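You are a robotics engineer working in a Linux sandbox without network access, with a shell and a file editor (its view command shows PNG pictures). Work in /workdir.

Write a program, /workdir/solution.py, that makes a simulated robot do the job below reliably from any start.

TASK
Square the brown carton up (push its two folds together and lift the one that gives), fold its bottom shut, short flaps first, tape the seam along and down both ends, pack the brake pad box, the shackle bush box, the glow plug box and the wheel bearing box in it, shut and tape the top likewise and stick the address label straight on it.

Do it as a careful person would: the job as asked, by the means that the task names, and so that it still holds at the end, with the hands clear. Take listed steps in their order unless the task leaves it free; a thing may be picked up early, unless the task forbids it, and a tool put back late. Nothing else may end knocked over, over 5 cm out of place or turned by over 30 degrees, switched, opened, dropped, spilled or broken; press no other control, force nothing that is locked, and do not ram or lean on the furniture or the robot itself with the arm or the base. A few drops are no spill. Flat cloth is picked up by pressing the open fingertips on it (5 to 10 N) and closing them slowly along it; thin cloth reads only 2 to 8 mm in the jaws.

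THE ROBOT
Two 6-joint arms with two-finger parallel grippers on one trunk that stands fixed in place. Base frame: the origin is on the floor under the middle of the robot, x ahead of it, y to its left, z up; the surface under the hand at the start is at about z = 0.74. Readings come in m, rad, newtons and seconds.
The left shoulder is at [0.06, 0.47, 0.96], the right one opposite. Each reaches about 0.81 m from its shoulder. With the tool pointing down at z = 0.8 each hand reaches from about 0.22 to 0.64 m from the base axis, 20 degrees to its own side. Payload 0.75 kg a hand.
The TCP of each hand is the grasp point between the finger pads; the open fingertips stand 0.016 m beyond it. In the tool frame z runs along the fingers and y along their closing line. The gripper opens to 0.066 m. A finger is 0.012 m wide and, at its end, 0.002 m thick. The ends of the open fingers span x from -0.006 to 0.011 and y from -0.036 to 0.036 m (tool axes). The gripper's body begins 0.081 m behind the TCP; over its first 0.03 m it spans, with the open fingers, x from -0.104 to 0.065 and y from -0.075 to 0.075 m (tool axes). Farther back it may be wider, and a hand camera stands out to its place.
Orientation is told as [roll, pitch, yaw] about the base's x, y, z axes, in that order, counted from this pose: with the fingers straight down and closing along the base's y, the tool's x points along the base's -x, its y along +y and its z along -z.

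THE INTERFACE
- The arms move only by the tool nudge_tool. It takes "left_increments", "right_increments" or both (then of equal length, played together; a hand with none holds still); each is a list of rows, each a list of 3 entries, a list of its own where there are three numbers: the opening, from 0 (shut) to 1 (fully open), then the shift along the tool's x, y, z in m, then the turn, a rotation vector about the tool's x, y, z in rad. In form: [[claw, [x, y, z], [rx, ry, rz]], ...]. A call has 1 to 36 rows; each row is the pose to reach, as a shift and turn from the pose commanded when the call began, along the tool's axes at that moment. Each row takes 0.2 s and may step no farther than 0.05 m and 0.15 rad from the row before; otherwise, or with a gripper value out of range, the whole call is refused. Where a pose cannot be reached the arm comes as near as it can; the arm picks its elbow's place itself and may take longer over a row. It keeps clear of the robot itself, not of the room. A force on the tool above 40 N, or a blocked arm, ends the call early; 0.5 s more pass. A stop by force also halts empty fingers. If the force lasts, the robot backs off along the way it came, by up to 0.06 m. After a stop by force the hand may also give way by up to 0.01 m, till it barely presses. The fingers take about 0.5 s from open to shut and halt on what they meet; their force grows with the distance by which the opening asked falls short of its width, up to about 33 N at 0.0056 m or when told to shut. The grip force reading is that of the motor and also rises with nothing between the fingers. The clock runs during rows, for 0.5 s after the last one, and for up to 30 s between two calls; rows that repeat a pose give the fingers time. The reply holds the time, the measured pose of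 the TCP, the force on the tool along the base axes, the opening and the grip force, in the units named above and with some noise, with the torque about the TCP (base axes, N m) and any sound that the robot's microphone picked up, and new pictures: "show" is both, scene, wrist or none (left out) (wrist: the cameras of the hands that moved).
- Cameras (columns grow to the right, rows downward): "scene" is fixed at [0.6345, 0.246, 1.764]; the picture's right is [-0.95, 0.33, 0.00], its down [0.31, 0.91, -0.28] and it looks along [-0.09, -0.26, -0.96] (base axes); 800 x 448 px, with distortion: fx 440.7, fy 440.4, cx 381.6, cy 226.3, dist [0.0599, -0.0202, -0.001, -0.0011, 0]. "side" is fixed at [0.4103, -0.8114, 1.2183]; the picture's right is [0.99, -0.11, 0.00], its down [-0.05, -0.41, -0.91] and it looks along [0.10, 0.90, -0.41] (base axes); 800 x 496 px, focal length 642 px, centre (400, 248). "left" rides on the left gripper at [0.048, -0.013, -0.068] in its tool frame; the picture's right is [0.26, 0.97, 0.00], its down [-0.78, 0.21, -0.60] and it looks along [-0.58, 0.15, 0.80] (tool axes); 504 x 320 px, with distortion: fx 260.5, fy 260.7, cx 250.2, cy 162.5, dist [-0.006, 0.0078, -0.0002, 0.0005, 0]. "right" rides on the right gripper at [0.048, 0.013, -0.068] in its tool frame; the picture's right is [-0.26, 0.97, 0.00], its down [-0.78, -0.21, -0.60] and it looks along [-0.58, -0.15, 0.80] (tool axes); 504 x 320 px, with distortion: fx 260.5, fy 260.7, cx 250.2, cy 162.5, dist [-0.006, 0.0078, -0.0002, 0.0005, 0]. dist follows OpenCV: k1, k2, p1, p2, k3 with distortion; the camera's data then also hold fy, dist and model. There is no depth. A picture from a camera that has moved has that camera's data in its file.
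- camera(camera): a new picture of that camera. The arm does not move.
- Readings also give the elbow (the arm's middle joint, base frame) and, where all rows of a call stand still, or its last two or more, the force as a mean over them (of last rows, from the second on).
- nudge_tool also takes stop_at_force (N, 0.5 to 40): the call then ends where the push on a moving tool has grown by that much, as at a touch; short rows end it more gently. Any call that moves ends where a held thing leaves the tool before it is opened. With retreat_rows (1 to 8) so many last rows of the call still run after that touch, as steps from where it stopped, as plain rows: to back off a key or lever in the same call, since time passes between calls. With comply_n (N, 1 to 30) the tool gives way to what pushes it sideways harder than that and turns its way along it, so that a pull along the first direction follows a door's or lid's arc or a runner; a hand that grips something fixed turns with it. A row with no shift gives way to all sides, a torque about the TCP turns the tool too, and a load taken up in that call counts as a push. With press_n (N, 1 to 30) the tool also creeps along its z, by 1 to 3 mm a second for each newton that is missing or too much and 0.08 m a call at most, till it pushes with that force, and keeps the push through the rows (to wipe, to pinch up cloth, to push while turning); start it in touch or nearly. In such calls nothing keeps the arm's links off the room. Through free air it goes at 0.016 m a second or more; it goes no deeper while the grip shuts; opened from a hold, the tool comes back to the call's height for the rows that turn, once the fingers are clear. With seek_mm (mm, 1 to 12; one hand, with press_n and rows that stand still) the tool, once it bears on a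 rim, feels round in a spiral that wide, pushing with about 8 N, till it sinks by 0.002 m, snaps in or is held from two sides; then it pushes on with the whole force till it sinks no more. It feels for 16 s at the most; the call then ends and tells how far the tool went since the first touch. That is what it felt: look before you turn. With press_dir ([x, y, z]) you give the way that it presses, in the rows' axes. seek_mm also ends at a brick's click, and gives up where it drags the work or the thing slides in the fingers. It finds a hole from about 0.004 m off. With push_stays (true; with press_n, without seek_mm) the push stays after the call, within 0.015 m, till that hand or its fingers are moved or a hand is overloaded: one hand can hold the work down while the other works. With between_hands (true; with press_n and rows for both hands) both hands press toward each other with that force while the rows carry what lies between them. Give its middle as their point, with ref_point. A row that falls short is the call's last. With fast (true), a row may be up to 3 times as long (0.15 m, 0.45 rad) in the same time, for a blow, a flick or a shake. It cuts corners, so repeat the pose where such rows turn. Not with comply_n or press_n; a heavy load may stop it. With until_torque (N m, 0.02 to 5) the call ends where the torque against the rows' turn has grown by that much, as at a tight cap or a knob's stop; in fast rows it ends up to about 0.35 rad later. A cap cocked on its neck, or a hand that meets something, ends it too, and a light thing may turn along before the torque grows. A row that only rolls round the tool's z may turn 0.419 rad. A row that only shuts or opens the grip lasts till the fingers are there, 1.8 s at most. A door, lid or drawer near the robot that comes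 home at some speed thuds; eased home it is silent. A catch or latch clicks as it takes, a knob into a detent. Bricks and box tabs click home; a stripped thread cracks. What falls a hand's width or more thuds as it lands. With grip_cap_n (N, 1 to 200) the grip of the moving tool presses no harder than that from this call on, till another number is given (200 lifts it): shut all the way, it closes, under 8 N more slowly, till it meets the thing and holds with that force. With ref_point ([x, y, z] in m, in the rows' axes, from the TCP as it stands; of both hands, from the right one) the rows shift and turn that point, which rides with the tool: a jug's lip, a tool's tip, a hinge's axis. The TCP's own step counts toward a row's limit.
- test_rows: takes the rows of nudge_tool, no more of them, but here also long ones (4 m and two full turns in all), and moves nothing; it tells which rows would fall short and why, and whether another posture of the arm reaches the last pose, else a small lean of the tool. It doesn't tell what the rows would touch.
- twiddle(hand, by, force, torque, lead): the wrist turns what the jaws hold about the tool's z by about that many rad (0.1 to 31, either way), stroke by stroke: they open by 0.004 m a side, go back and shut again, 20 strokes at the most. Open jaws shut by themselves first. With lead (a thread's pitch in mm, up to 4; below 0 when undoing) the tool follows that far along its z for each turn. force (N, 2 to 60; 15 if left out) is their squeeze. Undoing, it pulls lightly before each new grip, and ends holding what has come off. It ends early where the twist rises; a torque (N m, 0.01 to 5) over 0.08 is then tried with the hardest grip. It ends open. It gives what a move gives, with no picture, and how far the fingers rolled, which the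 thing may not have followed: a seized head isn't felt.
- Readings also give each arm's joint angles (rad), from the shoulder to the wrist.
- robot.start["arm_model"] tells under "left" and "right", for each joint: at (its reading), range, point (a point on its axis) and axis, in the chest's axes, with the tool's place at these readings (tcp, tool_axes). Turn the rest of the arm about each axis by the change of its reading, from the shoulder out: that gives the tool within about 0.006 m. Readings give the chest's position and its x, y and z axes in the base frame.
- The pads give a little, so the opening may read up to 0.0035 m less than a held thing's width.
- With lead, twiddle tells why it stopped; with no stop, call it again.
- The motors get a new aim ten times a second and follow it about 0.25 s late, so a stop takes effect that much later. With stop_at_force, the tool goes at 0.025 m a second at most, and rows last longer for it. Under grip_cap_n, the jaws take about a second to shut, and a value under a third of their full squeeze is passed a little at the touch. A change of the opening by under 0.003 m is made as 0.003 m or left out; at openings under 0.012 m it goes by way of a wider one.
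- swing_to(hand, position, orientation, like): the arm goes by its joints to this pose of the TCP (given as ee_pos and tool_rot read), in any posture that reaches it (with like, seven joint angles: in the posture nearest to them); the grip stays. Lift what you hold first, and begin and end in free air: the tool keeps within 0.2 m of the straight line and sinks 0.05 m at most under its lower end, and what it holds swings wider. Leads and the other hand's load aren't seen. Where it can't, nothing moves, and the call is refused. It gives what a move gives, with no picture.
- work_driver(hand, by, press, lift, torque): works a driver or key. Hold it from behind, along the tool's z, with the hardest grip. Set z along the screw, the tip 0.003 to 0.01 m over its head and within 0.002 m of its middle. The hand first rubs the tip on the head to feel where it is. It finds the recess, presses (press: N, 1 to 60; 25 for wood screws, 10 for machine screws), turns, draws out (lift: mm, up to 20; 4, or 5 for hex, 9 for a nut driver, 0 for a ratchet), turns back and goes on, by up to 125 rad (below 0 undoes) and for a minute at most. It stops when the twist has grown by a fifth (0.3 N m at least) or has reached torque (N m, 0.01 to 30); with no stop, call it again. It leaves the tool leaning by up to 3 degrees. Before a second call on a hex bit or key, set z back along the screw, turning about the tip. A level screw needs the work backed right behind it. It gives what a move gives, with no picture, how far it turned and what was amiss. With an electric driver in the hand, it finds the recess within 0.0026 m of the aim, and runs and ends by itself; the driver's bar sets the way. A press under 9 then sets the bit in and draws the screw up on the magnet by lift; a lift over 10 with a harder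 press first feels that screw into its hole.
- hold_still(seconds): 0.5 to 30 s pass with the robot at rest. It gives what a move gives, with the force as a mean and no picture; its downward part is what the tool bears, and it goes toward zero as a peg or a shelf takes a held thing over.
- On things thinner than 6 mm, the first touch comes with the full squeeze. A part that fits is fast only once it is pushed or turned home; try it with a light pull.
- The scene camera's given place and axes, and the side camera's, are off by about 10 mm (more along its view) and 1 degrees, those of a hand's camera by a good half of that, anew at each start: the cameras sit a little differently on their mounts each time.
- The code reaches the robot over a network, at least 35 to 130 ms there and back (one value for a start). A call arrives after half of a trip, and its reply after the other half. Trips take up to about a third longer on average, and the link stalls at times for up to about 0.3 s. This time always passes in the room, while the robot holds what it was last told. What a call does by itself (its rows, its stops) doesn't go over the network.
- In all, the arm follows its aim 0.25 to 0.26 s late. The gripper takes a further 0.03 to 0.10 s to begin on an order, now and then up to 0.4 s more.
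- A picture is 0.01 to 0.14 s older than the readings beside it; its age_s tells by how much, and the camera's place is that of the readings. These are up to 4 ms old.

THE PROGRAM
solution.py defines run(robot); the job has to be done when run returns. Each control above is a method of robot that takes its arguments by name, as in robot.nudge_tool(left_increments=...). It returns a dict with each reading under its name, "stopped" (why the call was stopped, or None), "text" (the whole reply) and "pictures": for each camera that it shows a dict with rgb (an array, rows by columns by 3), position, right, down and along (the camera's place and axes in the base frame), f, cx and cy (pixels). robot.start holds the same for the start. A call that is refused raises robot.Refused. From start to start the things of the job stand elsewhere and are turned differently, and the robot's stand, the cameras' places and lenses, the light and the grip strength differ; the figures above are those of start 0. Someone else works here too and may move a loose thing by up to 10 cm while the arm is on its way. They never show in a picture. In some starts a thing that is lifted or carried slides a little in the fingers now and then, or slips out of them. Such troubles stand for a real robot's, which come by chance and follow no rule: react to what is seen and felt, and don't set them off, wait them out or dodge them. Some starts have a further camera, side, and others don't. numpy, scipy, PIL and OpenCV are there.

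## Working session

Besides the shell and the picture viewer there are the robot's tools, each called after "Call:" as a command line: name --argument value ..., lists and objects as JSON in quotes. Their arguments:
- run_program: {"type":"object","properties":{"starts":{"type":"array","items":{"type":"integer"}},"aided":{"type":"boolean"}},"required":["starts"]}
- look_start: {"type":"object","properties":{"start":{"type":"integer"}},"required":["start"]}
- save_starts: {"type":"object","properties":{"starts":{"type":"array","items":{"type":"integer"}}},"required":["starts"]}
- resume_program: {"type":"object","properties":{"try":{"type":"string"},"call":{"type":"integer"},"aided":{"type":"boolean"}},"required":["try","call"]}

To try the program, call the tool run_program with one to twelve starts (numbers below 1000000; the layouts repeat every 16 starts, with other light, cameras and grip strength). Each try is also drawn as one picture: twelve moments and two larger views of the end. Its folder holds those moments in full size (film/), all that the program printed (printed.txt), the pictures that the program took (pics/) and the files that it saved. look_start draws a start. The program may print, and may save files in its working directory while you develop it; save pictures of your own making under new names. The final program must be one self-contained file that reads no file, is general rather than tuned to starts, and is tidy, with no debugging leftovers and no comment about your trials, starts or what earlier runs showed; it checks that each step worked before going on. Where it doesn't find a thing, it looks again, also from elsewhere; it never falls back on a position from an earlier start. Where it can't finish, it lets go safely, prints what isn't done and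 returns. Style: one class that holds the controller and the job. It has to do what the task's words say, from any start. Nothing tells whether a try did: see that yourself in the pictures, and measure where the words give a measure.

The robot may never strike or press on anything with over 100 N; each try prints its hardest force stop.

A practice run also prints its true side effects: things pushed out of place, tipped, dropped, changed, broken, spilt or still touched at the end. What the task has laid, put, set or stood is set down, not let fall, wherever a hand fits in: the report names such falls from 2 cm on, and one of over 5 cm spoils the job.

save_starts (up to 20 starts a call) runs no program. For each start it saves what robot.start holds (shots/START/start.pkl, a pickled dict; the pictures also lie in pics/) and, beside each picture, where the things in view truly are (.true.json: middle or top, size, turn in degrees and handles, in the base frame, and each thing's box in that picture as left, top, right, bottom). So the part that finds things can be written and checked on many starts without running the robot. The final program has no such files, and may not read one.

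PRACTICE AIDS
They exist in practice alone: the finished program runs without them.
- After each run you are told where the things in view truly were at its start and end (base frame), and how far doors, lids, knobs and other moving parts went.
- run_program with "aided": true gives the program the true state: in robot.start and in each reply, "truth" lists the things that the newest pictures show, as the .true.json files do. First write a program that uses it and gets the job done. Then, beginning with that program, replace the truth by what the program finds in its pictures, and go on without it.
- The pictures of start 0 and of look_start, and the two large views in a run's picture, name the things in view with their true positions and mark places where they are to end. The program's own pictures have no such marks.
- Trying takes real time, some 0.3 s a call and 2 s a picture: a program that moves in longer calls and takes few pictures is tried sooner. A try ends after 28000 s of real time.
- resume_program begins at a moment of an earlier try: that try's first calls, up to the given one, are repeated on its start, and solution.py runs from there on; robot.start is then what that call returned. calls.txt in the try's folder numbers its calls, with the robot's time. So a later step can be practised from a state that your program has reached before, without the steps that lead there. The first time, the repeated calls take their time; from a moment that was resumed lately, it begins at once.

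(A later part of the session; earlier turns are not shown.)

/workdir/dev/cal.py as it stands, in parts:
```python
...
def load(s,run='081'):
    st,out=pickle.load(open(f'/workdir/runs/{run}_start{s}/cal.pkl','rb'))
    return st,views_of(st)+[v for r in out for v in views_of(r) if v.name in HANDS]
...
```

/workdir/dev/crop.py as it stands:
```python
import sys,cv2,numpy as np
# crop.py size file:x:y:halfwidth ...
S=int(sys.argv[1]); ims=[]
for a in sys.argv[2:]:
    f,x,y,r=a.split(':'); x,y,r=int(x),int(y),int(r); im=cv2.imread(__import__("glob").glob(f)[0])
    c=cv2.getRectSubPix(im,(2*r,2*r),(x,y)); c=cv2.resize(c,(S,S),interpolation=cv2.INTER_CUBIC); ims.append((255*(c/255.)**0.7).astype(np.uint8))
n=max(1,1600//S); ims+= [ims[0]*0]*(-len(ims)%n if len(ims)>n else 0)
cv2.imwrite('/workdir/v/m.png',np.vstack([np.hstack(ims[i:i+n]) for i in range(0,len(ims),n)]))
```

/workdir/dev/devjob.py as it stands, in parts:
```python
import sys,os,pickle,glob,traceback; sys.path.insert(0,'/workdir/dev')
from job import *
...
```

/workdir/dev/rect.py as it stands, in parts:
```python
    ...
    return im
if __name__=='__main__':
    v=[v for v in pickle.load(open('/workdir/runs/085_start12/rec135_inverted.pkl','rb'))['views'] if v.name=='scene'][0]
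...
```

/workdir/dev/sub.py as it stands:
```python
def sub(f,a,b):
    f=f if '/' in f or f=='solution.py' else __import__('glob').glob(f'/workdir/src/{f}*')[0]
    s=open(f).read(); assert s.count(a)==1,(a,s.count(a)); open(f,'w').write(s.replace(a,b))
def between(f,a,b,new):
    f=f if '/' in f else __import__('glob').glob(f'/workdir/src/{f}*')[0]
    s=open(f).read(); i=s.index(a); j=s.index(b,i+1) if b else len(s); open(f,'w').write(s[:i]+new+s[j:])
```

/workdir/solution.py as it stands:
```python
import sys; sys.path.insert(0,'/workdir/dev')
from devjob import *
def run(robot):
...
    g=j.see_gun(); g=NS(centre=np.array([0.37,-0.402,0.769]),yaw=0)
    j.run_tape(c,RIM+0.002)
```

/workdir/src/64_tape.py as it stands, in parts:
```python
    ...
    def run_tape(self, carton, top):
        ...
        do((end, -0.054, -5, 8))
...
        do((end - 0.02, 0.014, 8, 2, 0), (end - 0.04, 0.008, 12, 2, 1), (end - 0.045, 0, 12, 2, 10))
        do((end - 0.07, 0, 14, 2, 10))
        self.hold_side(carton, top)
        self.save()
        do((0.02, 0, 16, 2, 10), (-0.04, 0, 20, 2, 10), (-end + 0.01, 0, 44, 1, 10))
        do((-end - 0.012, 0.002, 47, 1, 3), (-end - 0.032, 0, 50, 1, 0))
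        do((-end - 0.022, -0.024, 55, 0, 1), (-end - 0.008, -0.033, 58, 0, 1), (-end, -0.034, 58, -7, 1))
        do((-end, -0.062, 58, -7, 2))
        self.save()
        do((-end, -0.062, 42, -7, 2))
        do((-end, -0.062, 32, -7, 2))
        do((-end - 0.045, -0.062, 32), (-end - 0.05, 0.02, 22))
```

View /workdir/v/m.png

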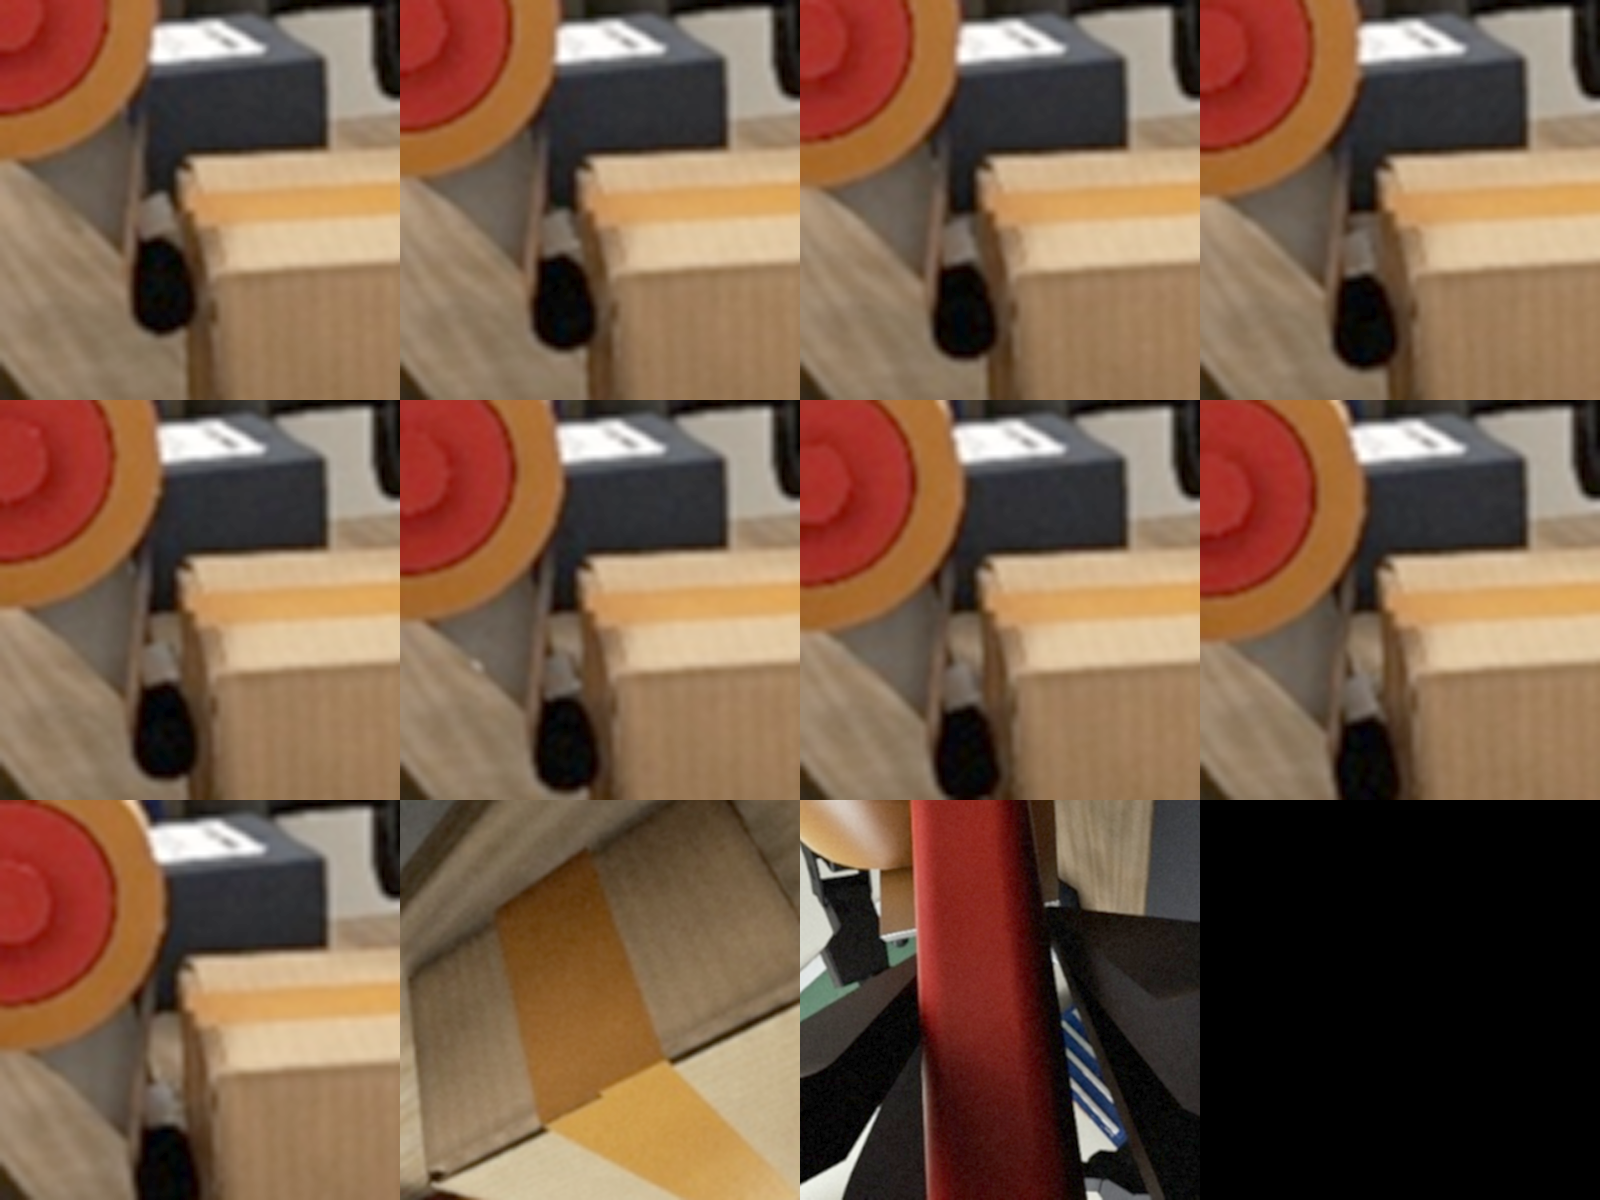

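```bash
cd /workdir; python3 - <<'E'
import sys; sys.path.insert(0,'dev')
from sub import *
s=open('src/64_tape.py').read().replace('-0.062, 58','-0.054, 56').replace('-0.062, 4','-0.054, 4').replace('-0.062, 3','-0.054, 3').replace('-0.033, 58','-0.034, 56').replace('-0.034, 58','-0.035, 56'); open('src/64_tape.py','w').write(s)
E
tail -22 src/64_tape.py; ls start0/pics; python3 dev/crop.py 800 start0/pics/000_side.png:590:290:150 runs/098_start12/p429_side.jpg:315:248:40
```

```text
            self.go("right", *[at(*stage) for stage in stages], step=step, turn=0.06, hold=1)
            self.peek()

        approach = [at(end - 0.04, 0.0, 15, aside=-0.24), at(end + 0.02, -0.04, 2, aside=-0.13), at(end + 0.015, -0.054, -5)]
        self.begin({"right": approach + [at(0, 0, 16), at(-end, -0.058, 50)]})
        self.go("right", *approach, step=0.02, turn=0.08, hold=1)
        self.peek()
        self.save()
        do((end, -0.054, -5, 8))
        do((end, -0.035, -3, 8, -1), (end, -0.012, 0, 7, -2), (end - 0.002, 0.008, 4, 4, -2))
        do((end - 0.02, 0.014, 8, 2, 0), (end - 0.04, 0.008, 12, 2, 1), (end - 0.045, 0, 12, 2, 10))
        do((end - 0.07, 0, 14, 2, 10))
        self.hold_side(carton, top)
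        self.save()
        do((0.02, 0, 16, 2, 10), (-0.04, 0, 20, 2, 10), (-end + 0.01, 0, 44, 1, 10))
        do((-end - 0.012, 0.002, 47, 1, 3), (-end - 0.032, 0, 50, 1, 0))
        do((-end - 0.022, -0.024, 55, 0, 1), (-end - 0.008, -0.034, 56, 0, 1), (-end, -0.035, 56, -7, 1))
        do((-end, -0.054, 56, -7, 2))
        self.save()
        do((-end, -0.054, 42, -7, 2))
        do((-end, -0.054, 32, -7, 2))
        do((-end - 0.045, -0.054, 32), (-end - 0.05, 0.02, 22))
000_left.json
000_left.png
000_right.json
000_right.png
000_scene.json
000_scene.png
000_side.json
000_side.png
```

View /workdir/v/m.png

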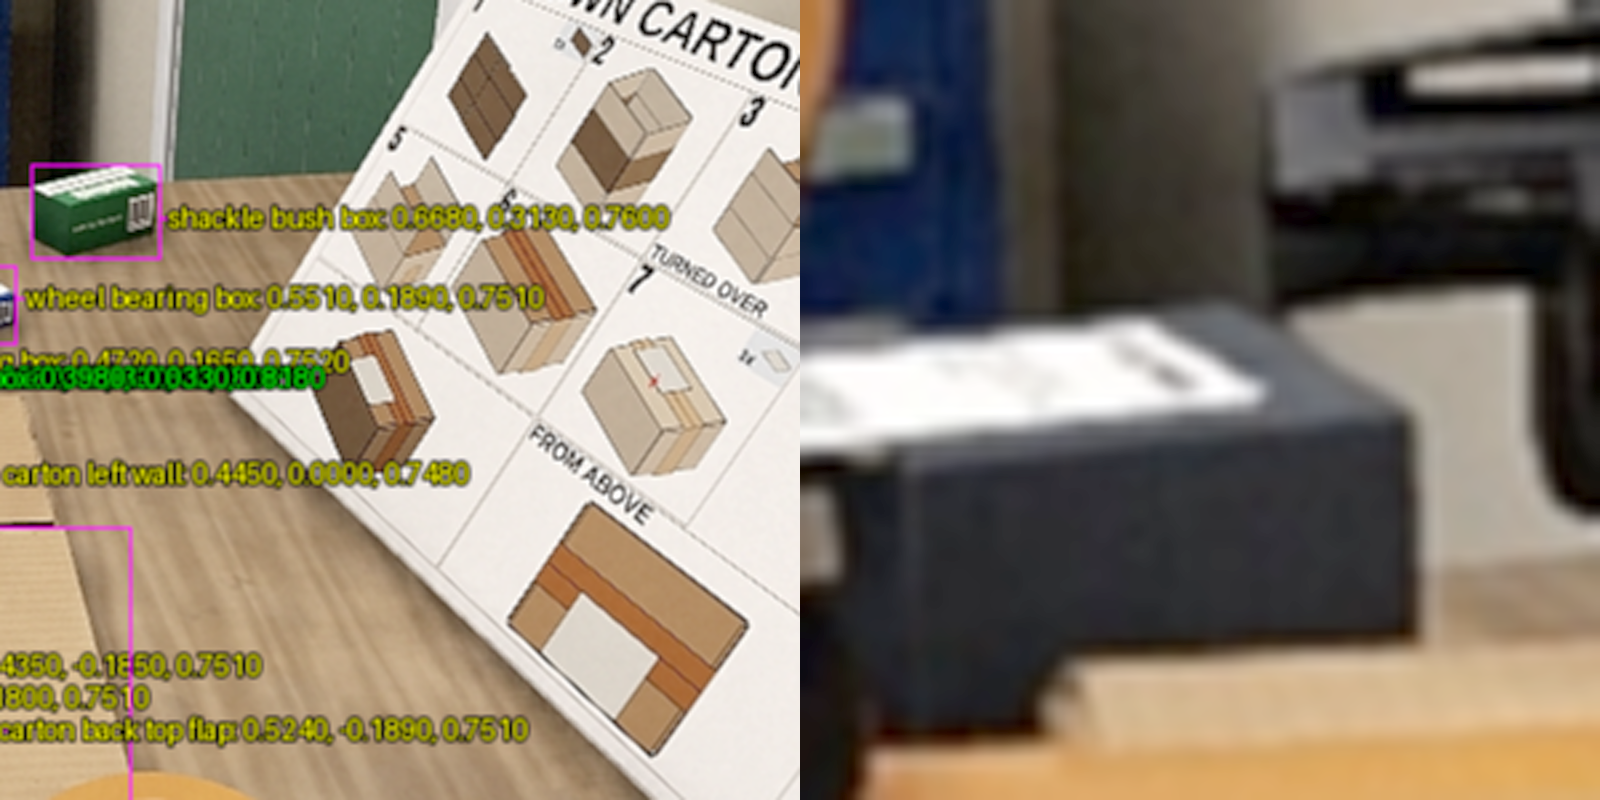

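```bash
cd /workdir; cat dev/rect.py | head -8; cat > dev/ortho.py <<'E'
import sys; sys.path.insert(0,'/workdir/dev')
from devjob import *
def proj(v,P):
    p,R=v.pose; L=(np.asarray(P,float).reshape(-1,3)-p)@R; L[L[:,2]<0.02]=[99,99,1]
    return cv2.projectPoints(L,np.zeros(3),np.zeros(3),v.K,v.dist)[0][:,0]
def ortho(v,z,x0,x1,y0,y1,res=0.001,gam=0.6,step=0.05):
    xs=np.arange(x1,x0,-res); ys=np.arange(y1,y0,-res); G=np.stack(np.meshgrid(xs,ys,[z],indexing='ij'),-1).reshape(-1,3)
    uv=proj(v,G).reshape(len(xs),len(ys),2).astype(np.float32); im=cv2.remap(v.rgb[:,:,::-1],uv[...,0],uv[...,1],cv2.INTER_CUBIC)
    im=(255*(im/255.)**gam).astype(np.uint8)
    for x in np.arange(np.ceil(x0/step)*step,x1,step): r=int((x1-x)/res); im[r,::6]=(0,255,255); cv2.putText(im,f'{x:.2f}',(0,r),0,0.4,(0,255,255))
    for y in np.arange(np.ceil(y0/step)*step,y1,step): c=int((y1-y)/res); im[::6,c]=(0,255,255); cv2.putText(im,f'{y:.2f}',(c,10),0,0.4,(0,255,255))
    return im
if __name__=='__main__':
    V=pickle.load(open('/workdir/runs/100_start12/rec452_closed.pkl','rb'))['views']
    cv2.imwrite('/workdir/v/m.png',np.vstack([ortho(v,0.83,0,0.3,-0.7,0.7,0.001,0.45) for v in V]))
E
python3 dev/ortho.py
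```

```text
import sys,pickle,glob; sys.path.insert(0,'/workdir/dev')
from devjob import *
def proj(v,P):
    p,R=v.pose; L=(P-p)@R
    return cv2.projectPoints(L.reshape(-1,3),np.zeros(3),np.zeros(3),v.K,v.dist)[0].reshape(*P.shape[:-1],2).astype(np.float32)
def unfold(v,c,yaw,top,img=None,down=0.11):
    e,n,_=rot_z(yaw).T; s=np.arange(-0.113-down,0.113+down,0.001); t=np.arange(-0.09,0.09,0.001)
    P=at_height(c,top)+np.clip(s,-0.113,0.113)[None,:,None]*e-np.maximum(np.abs(s)-0.113,0)[None,:,None]*Z-t[:,None,None]*nTraceback (most recent call last):
  File "/workdir/dev/ortho.py", line 15, in <module>
    cv2.imwrite('/workdir/v/m.png',np.vstack([ortho(v,0.83,0,0.3,-0.7,0.7,0.001,0.45) for v in V]))
                                              ~~~~~^^^^^^^^^^^^^^^^^^^^^^^^^^^^^^^^^^
  File "/workdir/dev/ortho.py", line 10, in ortho
    for x in np.arange(np.ceil(x0/step)*step,x1,step): r=int((x1-x)/res); im[r,::6]=(0,255,255); cv2.putText(im,f'{x:.2f}',(0,r),0,0.4,(0,255,255))
                                                                          ~~^^^^^^^
IndexError: index 300 is out of bounds for axis 0 with size 300
```

View /workdir/v/m.png

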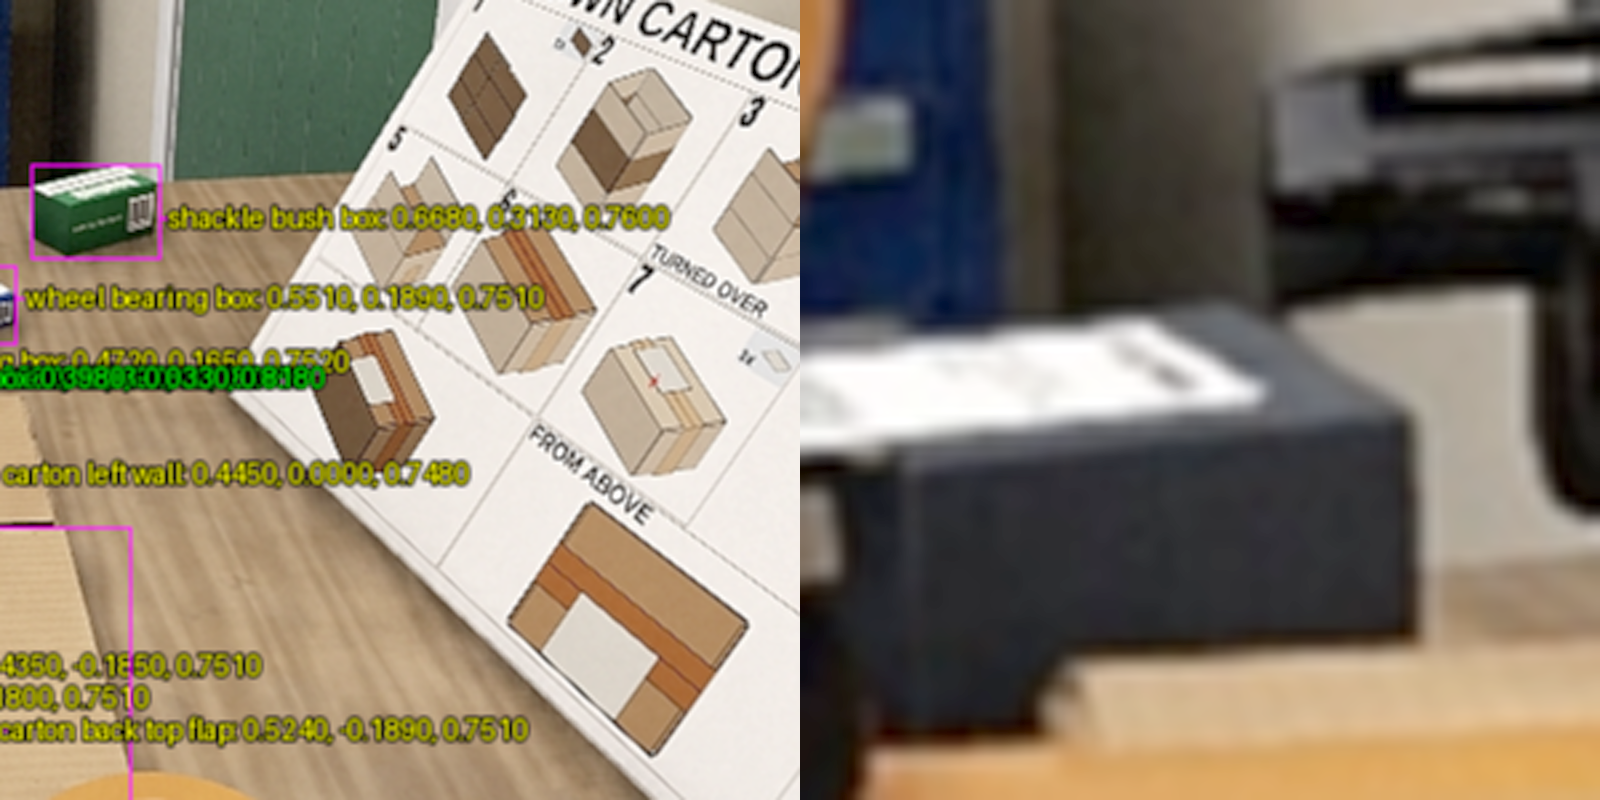

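```bash
cd /workdir; ls; ls src dev; wc -l src/*.py; cat dev/build.sh; cat solution.py
```

```text
dev
pics
runs
shots
solution.py
src
start0
v
dev:
__pycache__
base0.py
build.sh
cal.py
core.py
crop.py
design.py
devjob.py
dry.py
fitarm.py
fric.py
job.py
lay.py
mont.py
ortho.py
plot.py
rect.py
sfm.py
show.sh
steps.py
sub.py
t.py
top.py

src:
00_head.py
10_math.py
15_shapes.py
20_calib.py
40_control.py
60_square.py
62_flaps.py
64_tape.py
66_flip.py
70_pack.py
   58 src/00_head.py
  150 src/10_math.py
   43 src/15_shapes.py
   96 src/20_calib.py
  203 src/40_control.py
   79 src/60_square.py
   75 src/62_flaps.py
  101 src/64_tape.py
   74 src/66_flip.py
   48 src/70_pack.py
  927 total
#!/bin/bash
cat /workdir/src/[0-9]*.py > /workdir/dev/job.py
import sys; sys.path.insert(0,'/workdir/dev')
from devjob import *
def run(robot):
    j=Dev(robot); j.restore('098',424); c=NS(centre=np.array([0.405,-0.129,TABLE]),yaw=rad(-14.2)); j.peekcams=('side','right'); j.heard=''
    g=j.see_gun(); g=NS(centre=np.array([0.37,-0.402,0.769]),yaw=0)
    j.run_tape(c,RIM+0.002)
```

```bash
cd /workdir; cat src/00_head.py src/10_math.py src/15_shapes.py
```

```text
"""Squares a flat carton up, tapes its bottom, packs four boxes in it, tapes its top and labels it."""
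from contextlib import suppress
from itertools import product
from types import SimpleNamespace

import cv2
import numpy as np
from scipy.sparse import coo_matrix
from scipy.sparse.csgraph import connected_components
from scipy.spatial.transform import Rotation

X, Y, Z = np.eye(3)
ZERO = np.zeros(3)
rad = np.radians

# ---- The robot
HANDS = ("left", "right")
CAMERAS = ("left", "right", "scene", "side")
SIDE = {"left": 1, "right": -1}
DOWN = np.diag([-1.0, 1.0, -1.0])
LINK_TO_TOOL = np.array([[0.0, 0, 1], [0, 1, 0], [-1, 0, 0]])
SHOULDER = {h: np.array([0.06, 0.47 * SIDE[h], 0.96]) for h in HANDS}
JOINT_SIGN = {"left": np.array([-1.0, 1, 1, -1, 1, -1]), "right": np.ones(6)}
JOINT_LOW = np.array([-3.054, -1.815, 0.035, -3.054, -1.833, -3.054])
JOINT_HIGH = np.array([3.054, 1.222, 3.107, 3.054, 2.199, 3.054])
UPPER_ARM, FOREARM, HAND_LENGTH = np.array([0.06, 0, 0.3]), 0.3, 0.1997
OPENING = 0.066
TIP = np.array([0.00475, 0, 0.016])  # middle of the fingers' ends, tool axes
NAIL = np.array([0.0095, 0, 0.016])  # their edge on the camera's side
# How the soft joints yield: to the links' weight, to their own friction, and to a load.
LINK_WEIGHT = 9.81 * np.array([0.9, 0.6, 0.9])
SAG = np.array([0, 2.1, 2.3, 15, 8, 0]) * 1e-3
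FRICTION = np.array([4.3, 2.5, 9.0, 4, 3.3, 7]) * 1e-3
LOAD_FRICTION = np.array([0, 1.2, 0.1, 0, 0, 0]) * 1e-3
STIFFNESS = np.array([75.0, 250, 220, 50, 110, 15])
# Joint poses that show the table from many sides while they exercise every joint.
SURVEY = {
    "left": [[0.3, 0.6, 1.0, 0.4, 1.9, -1.9], [-0.1, -0.2, 1.7, 0.5, 1.1, -1.9], [0.4, 0.4, 1.2, 0.0, 1.6, -0.8],
             [1.0, 0.0, 2.0, -0.6, 0.8, -0.8], [1.4, -0.4, 2.1, -0.7, 1.5, -0.7], [-0.6, -0.3, 2.3, 0.8, 1.8, 0.5],
             [0.4, 0.2, 1.9, 1.1, 1.0, 0.4], [0.7, 0.4, 0.9, 0.0, 1.5, 1.0], [0.5, 0.5, 1.2, 0.3, 1.7, 1.2],
             [0.4, 0.0, 1.7, 0.9, 0.9, 1.4]],
    "right": [[0.8, -0.1, 2.0, 0.9, 0.5, 1.9], [0.5, 0.4, 1.3, 0.6, 0.9, 1.9], [1.0, -0.1, 1.8, 0.0, 1.2, 1.0],
              [1.3, -0.2, 1.9, -0.4, 1.1, 1.0], [0.9, 0.5, 1.2, -0.8, 1.3, 0.7], [0.5, 0.7, 0.7, 0.6, 1.9, -0.2],
              [-0.4, -0.4, 2.3, 1.0, 1.5, 0.4], [0.6, 0.4, 1.1, -0.2, 1.5, -1.6], [0.4, -0.7, 2.3, 0.0, 0.5, -1.1],
              [0.2, -0.1, 1.7, 0.0, 1.6, 0.2]],
}
# Expected errors of a camera: six joint offsets, the shift and the turn of its mount.
WRIST_PRIOR = [0.02, 0.01, 0.01, 0.04, 0.04, 0.04] + [0.006] * 6
FIXED_PRIOR = [1.0] * 6 + [0.012] * 3 + [0.02] * 3

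# ---- The things
TABLE = 0.74
LONG, SHORT, HEIGHT, FLAP = 0.223, 0.153, 0.101, 0.075  # the carton, between the middles of its walls
FLOOR, RIM = 0.748, 0.845  # of the upright carton
BOXES = {"brake pad box": (0.1, 0.052, 0.038), "shackle bush box": (0.08, 0.044, 0.04),
         "wheel bearing box": (0.056, 0.056, 0.022), "glow plug box": (0.1, 0.036, 0.024)}
SPOT = np.array([0.385, -0.135, TABLE])  # where both hands reach all of the carton


# ---- Geometry

def unit(v):
    return np.asarray(v, float) / np.linalg.norm(v)


def spin(vector):
    return Rotation.from_rotvec(vector).as_matrix()


def rotvec(R):
    return Rotation.from_matrix(R).as_rotvec()


def rot_x(a):
    return np.array([[1, 0, 0], [0, np.cos(a), -np.sin(a)], [0, np.sin(a), np.cos(a)]])


def rot_y(a):
    return np.array([[np.cos(a), 0, np.sin(a)], [0, 1, 0], [-np.sin(a), 0, np.cos(a)]])


def rot_z(a):
    return np.array([[np.cos(a), -np.sin(a), 0], [np.sin(a), np.cos(a), 0], [0, 0, 1]])


def wrap(angle, period=np.pi):
    return (angle + period / 2) % period - period / 2


def at_height(point, z):
    return np.array([point[0], point[1], z])


def slant(direction, degrees):
    """The upright tipped toward a level direction."""
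    return Z * np.cos(rad(degrees)) + np.asarray(direction) * np.sin(rad(degrees))


def tool(back, camera):
    """Tool axes from the way back along the fingers and the side that the hand's camera is on."""
    z = -unit(back)
    x = unit(camera - z * (camera @ z))
    return np.column_stack([x, np.cross(z, x), z])


def goal(point, R, grip=None, force=ZERO, by=ZERO):
    """A waypoint that brings the tool's point `by` to `point`, pushing with `force`."""
    return SimpleNamespace(p=np.asarray(point, float) - R @ by, R=R, grip=grip, force=np.asarray(force, float))


def shifted(w, shift, grip=None, force=ZERO):
    return goal(w.p + shift, w.R, w.grip if grip is None else grip, force)


def blend(a, b, t):
    return goal(a.p + (b.p - a.p) * t, spin(rotvec(b.R @ a.R.T) * t) @ a.R, b.grip, a.force + (b.force - a.force) * t)


def steps(a, b, step, turn):
    """How many rows it takes from waypoint a to waypoint b."""
    spans = (np.linalg.norm(b.p - a.p) / step, np.linalg.norm(rotvec(b.R @ a.R.T)) / turn,
             np.linalg.norm(b.force - a.force) / 4)
    return max(1, int(np.ceil(max(spans) - 1e-6)))


# ---- The arms' kinematics

def chain(hand, q):
    """Elbow, wrist, TCP and tool axes at these joint angles."""
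    a = q * JOINT_SIGN[hand]
    R = rot_z(a[0]) @ rot_y(a[1])
    elbow = SHOULDER[hand] + R @ UPPER_ARM
    R = R @ rot_y(a[2] - np.pi / 2)
    wrist = elbow + FOREARM * R[:, 0]
    R = R @ rot_x(a[3]) @ rot_y(a[4]) @ rot_x(a[5]) @ LINK_TO_TOOL
    return elbow, wrist, wrist + HAND_LENGTH * R[:, 2], R


def forward(hand, q):
    return chain(hand, q)[2:]


def postures(hand, p, R):
    """The joint angles that give this pose, for both bends of the wrist; none if it is too far."""
    w = p - HAND_LENGTH * R[:, 2] - SHOULDER[hand]
    reach, upper, crank = np.linalg.norm(w), np.linalg.norm(UPPER_ARM), np.arctan2(UPPER_ARM[0], UPPER_ARM[2])
    if not 0.05 < reach < upper + FOREARM - 1e-4:
        return []
    a0 = np.arctan2(w[1], w[0])
    a1 = np.arccos(w[2] / reach) - np.arccos((upper ** 2 + reach ** 2 - FOREARM ** 2) / (2 * upper * reach)) - crank
    a2 = np.pi - np.arccos((upper ** 2 + FOREARM ** 2 - reach ** 2) / (2 * upper * FOREARM)) + crank
    M = (rot_z(a0) @ rot_y(a1 + a2 - np.pi / 2)).T @ R @ LINK_TO_TOOL.T
    return [JOINT_SIGN[hand] * [a0, a1, a2, np.arctan2(s * M[1, 0], -s * M[2, 0]),
                                s * np.arccos(np.clip(M[0, 0], -1, 1)), np.arctan2(s * M[0, 1], s * M[0, 2])]
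            for s in (1, -1)]


def nearest_posture(hand, p, R, near):
    return min(postures(hand, p, R), key=lambda q: np.abs(q - near).sum(), default=None)


def ease(q):
    """How far a posture is from the joints' limits and from a stretched elbow (rad)."""
    return min((q - JOINT_LOW).min(), (JOINT_HIGH - q).min(), q[2] - 0.4)


def best_posture(hand, way, offsets):
    """The posture to begin a way in, and the least ease that it leaves along the way."""
    dense = [blend(a, b, t) for a, b in zip(way, way[1:]) for t in np.linspace(0, 1, steps(a, b, 0.03, 0.12) + 1)[1:]]
    best = None, -9
    for first in postures(hand, way[0].p, way[0].R):
        q, least = first, min(ease(first - offsets), 0.3 + 0.01 * np.sign(first[4]))
        for w in dense:
            last, q = q, nearest_posture(hand, w.p, w.R, q)
            if q is None:
                return None, -9
            least = min(least, ease(q - offsets), 0.9 - np.abs(q - last).max())
        if least > best[1]:
            best = first, least
    return best


def within_reach(hand, w, by=TIP):
    """The waypoint, leaning about the tool's point `by` toward the shoulder as far as the reach demands."""
    point = w.p + w.R @ by
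    axis = unit(np.cross(-w.R[:, 2], SHOULDER[hand] - point))
    for angle in rad(np.arange(0, 46, 2)):
        leaning = goal(point, spin(angle * axis) @ w.R, w.grip, w.force, by)
        if max(map(ease, postures(hand, leaning.p, leaning.R)), default=0) > 0.1:
            return leaning
    return w


def yielding(hand, q, direction, force, moment):
    """How far the command has to lead the joints for them to stand at q, having come from `direction`."""
    def state(angles):
        elbow, wrist, p, R = chain(hand, angles)
        return LINK_WEIGHT @ [elbow[2], wrist[2], wrist[2] + 0.07 * R[2, 2]], p, R

    energy, p, R = state(q)
    weight, load = np.zeros(6), np.zeros(6)
    for j in range(6):
        e, pj, Rj = state(q + 1e-5 * np.eye(6)[j])
        D = Rj @ R.T
        weight[j] = (e - energy) / 1e-5
        load[j] = (force @ (pj - p) + moment @ [D[2, 1], D[0, 2], D[1, 0]]) / 1e-5
    return SAG * weight + direction * (FRICTION + LOAD_FRICTION * np.abs(weight)) + load / STIFFNESS


# ---- Shapes

def block(centre, axes, size):
    return SimpleNamespace(centre=np.asarray(centre, float), axes=axes, size=np.asarray(size, float))


def grid(*spans):
    """Points that fill a box, each span given as (from, to, count)."""
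    return np.stack(np.meshgrid(*[np.linspace(*span) for span in spans]), -1).reshape(-1, 3)


def hand_points(width):
    """Points on the fingers and the body of a hand whose jaws stand `width` apart, in tool axes."""
    fingers = [[x, side * y, TIP[2] - depth]
               for side in (1, -1) for depth in (0, 0.007, 0.014, 0.022, 0.03, 0.04, 0.05, 0.065, 0.08)
               for x in (-0.4 * depth, 0, NAIL[0] + 0.12 * depth) for y in (width / 2, width / 2 + 0.002 + 0.42 * depth)]
    return np.vstack([fingers, grid((-0.01, 0.065, 6), (-0.075, 0.075, 9), (-0.11, -0.081, 3)),
                      grid((-0.115, -0.02, 7), (-0.021, 0.021, 3), (-0.13, -0.081, 3)),
                      grid((-0.04, 0.04, 4), (-0.04, 0.04, 4), (-0.24, -0.12, 7))])


def clearance(points, blocks):
    """The least distance of points from blocks; below zero where they are inside."""
    least = 1.0
    for b in blocks:
        out = np.abs((points - b.centre) @ b.axes) - b.size / 2
        least = min(least, (np.linalg.norm(np.maximum(out, 0), axis=1) + np.minimum(out.max(1), 0)).min())
    return least


def hand_clearance(way, blocks):
    """How far a hand keeps from blocks along a way, with the openings that the way gives."""
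    poses = [blend(a, b, t) for a, b in zip(way, way[1:]) for t in np.linspace(0, 1, steps(a, b, 0.02, 0.2) + 1)]
    return clearance(np.vstack([w.p + hand_points(OPENING * w.grip) @ w.R.T for w in poses]), blocks)


def open_carton_blocks(carton):
    """The room that the upright carton takes with its long flaps spread."""
    axes = rot_z(carton.yaw)
    flaps = [block(at_height(carton.centre, RIM) + side * SHORT / 2 * axes[:, 1] + FLAP / 2 * slant(side * axes[:, 1], 60),
                   axes @ rot_x(-side * rad(60)), [LONG, 0.02, FLAP]) for side in (1, -1)]
    return flaps + [block(at_height(carton.centre, TABLE + 0.09), axes, [LONG + 0.006, SHORT + 0.006, 0.18])]
```

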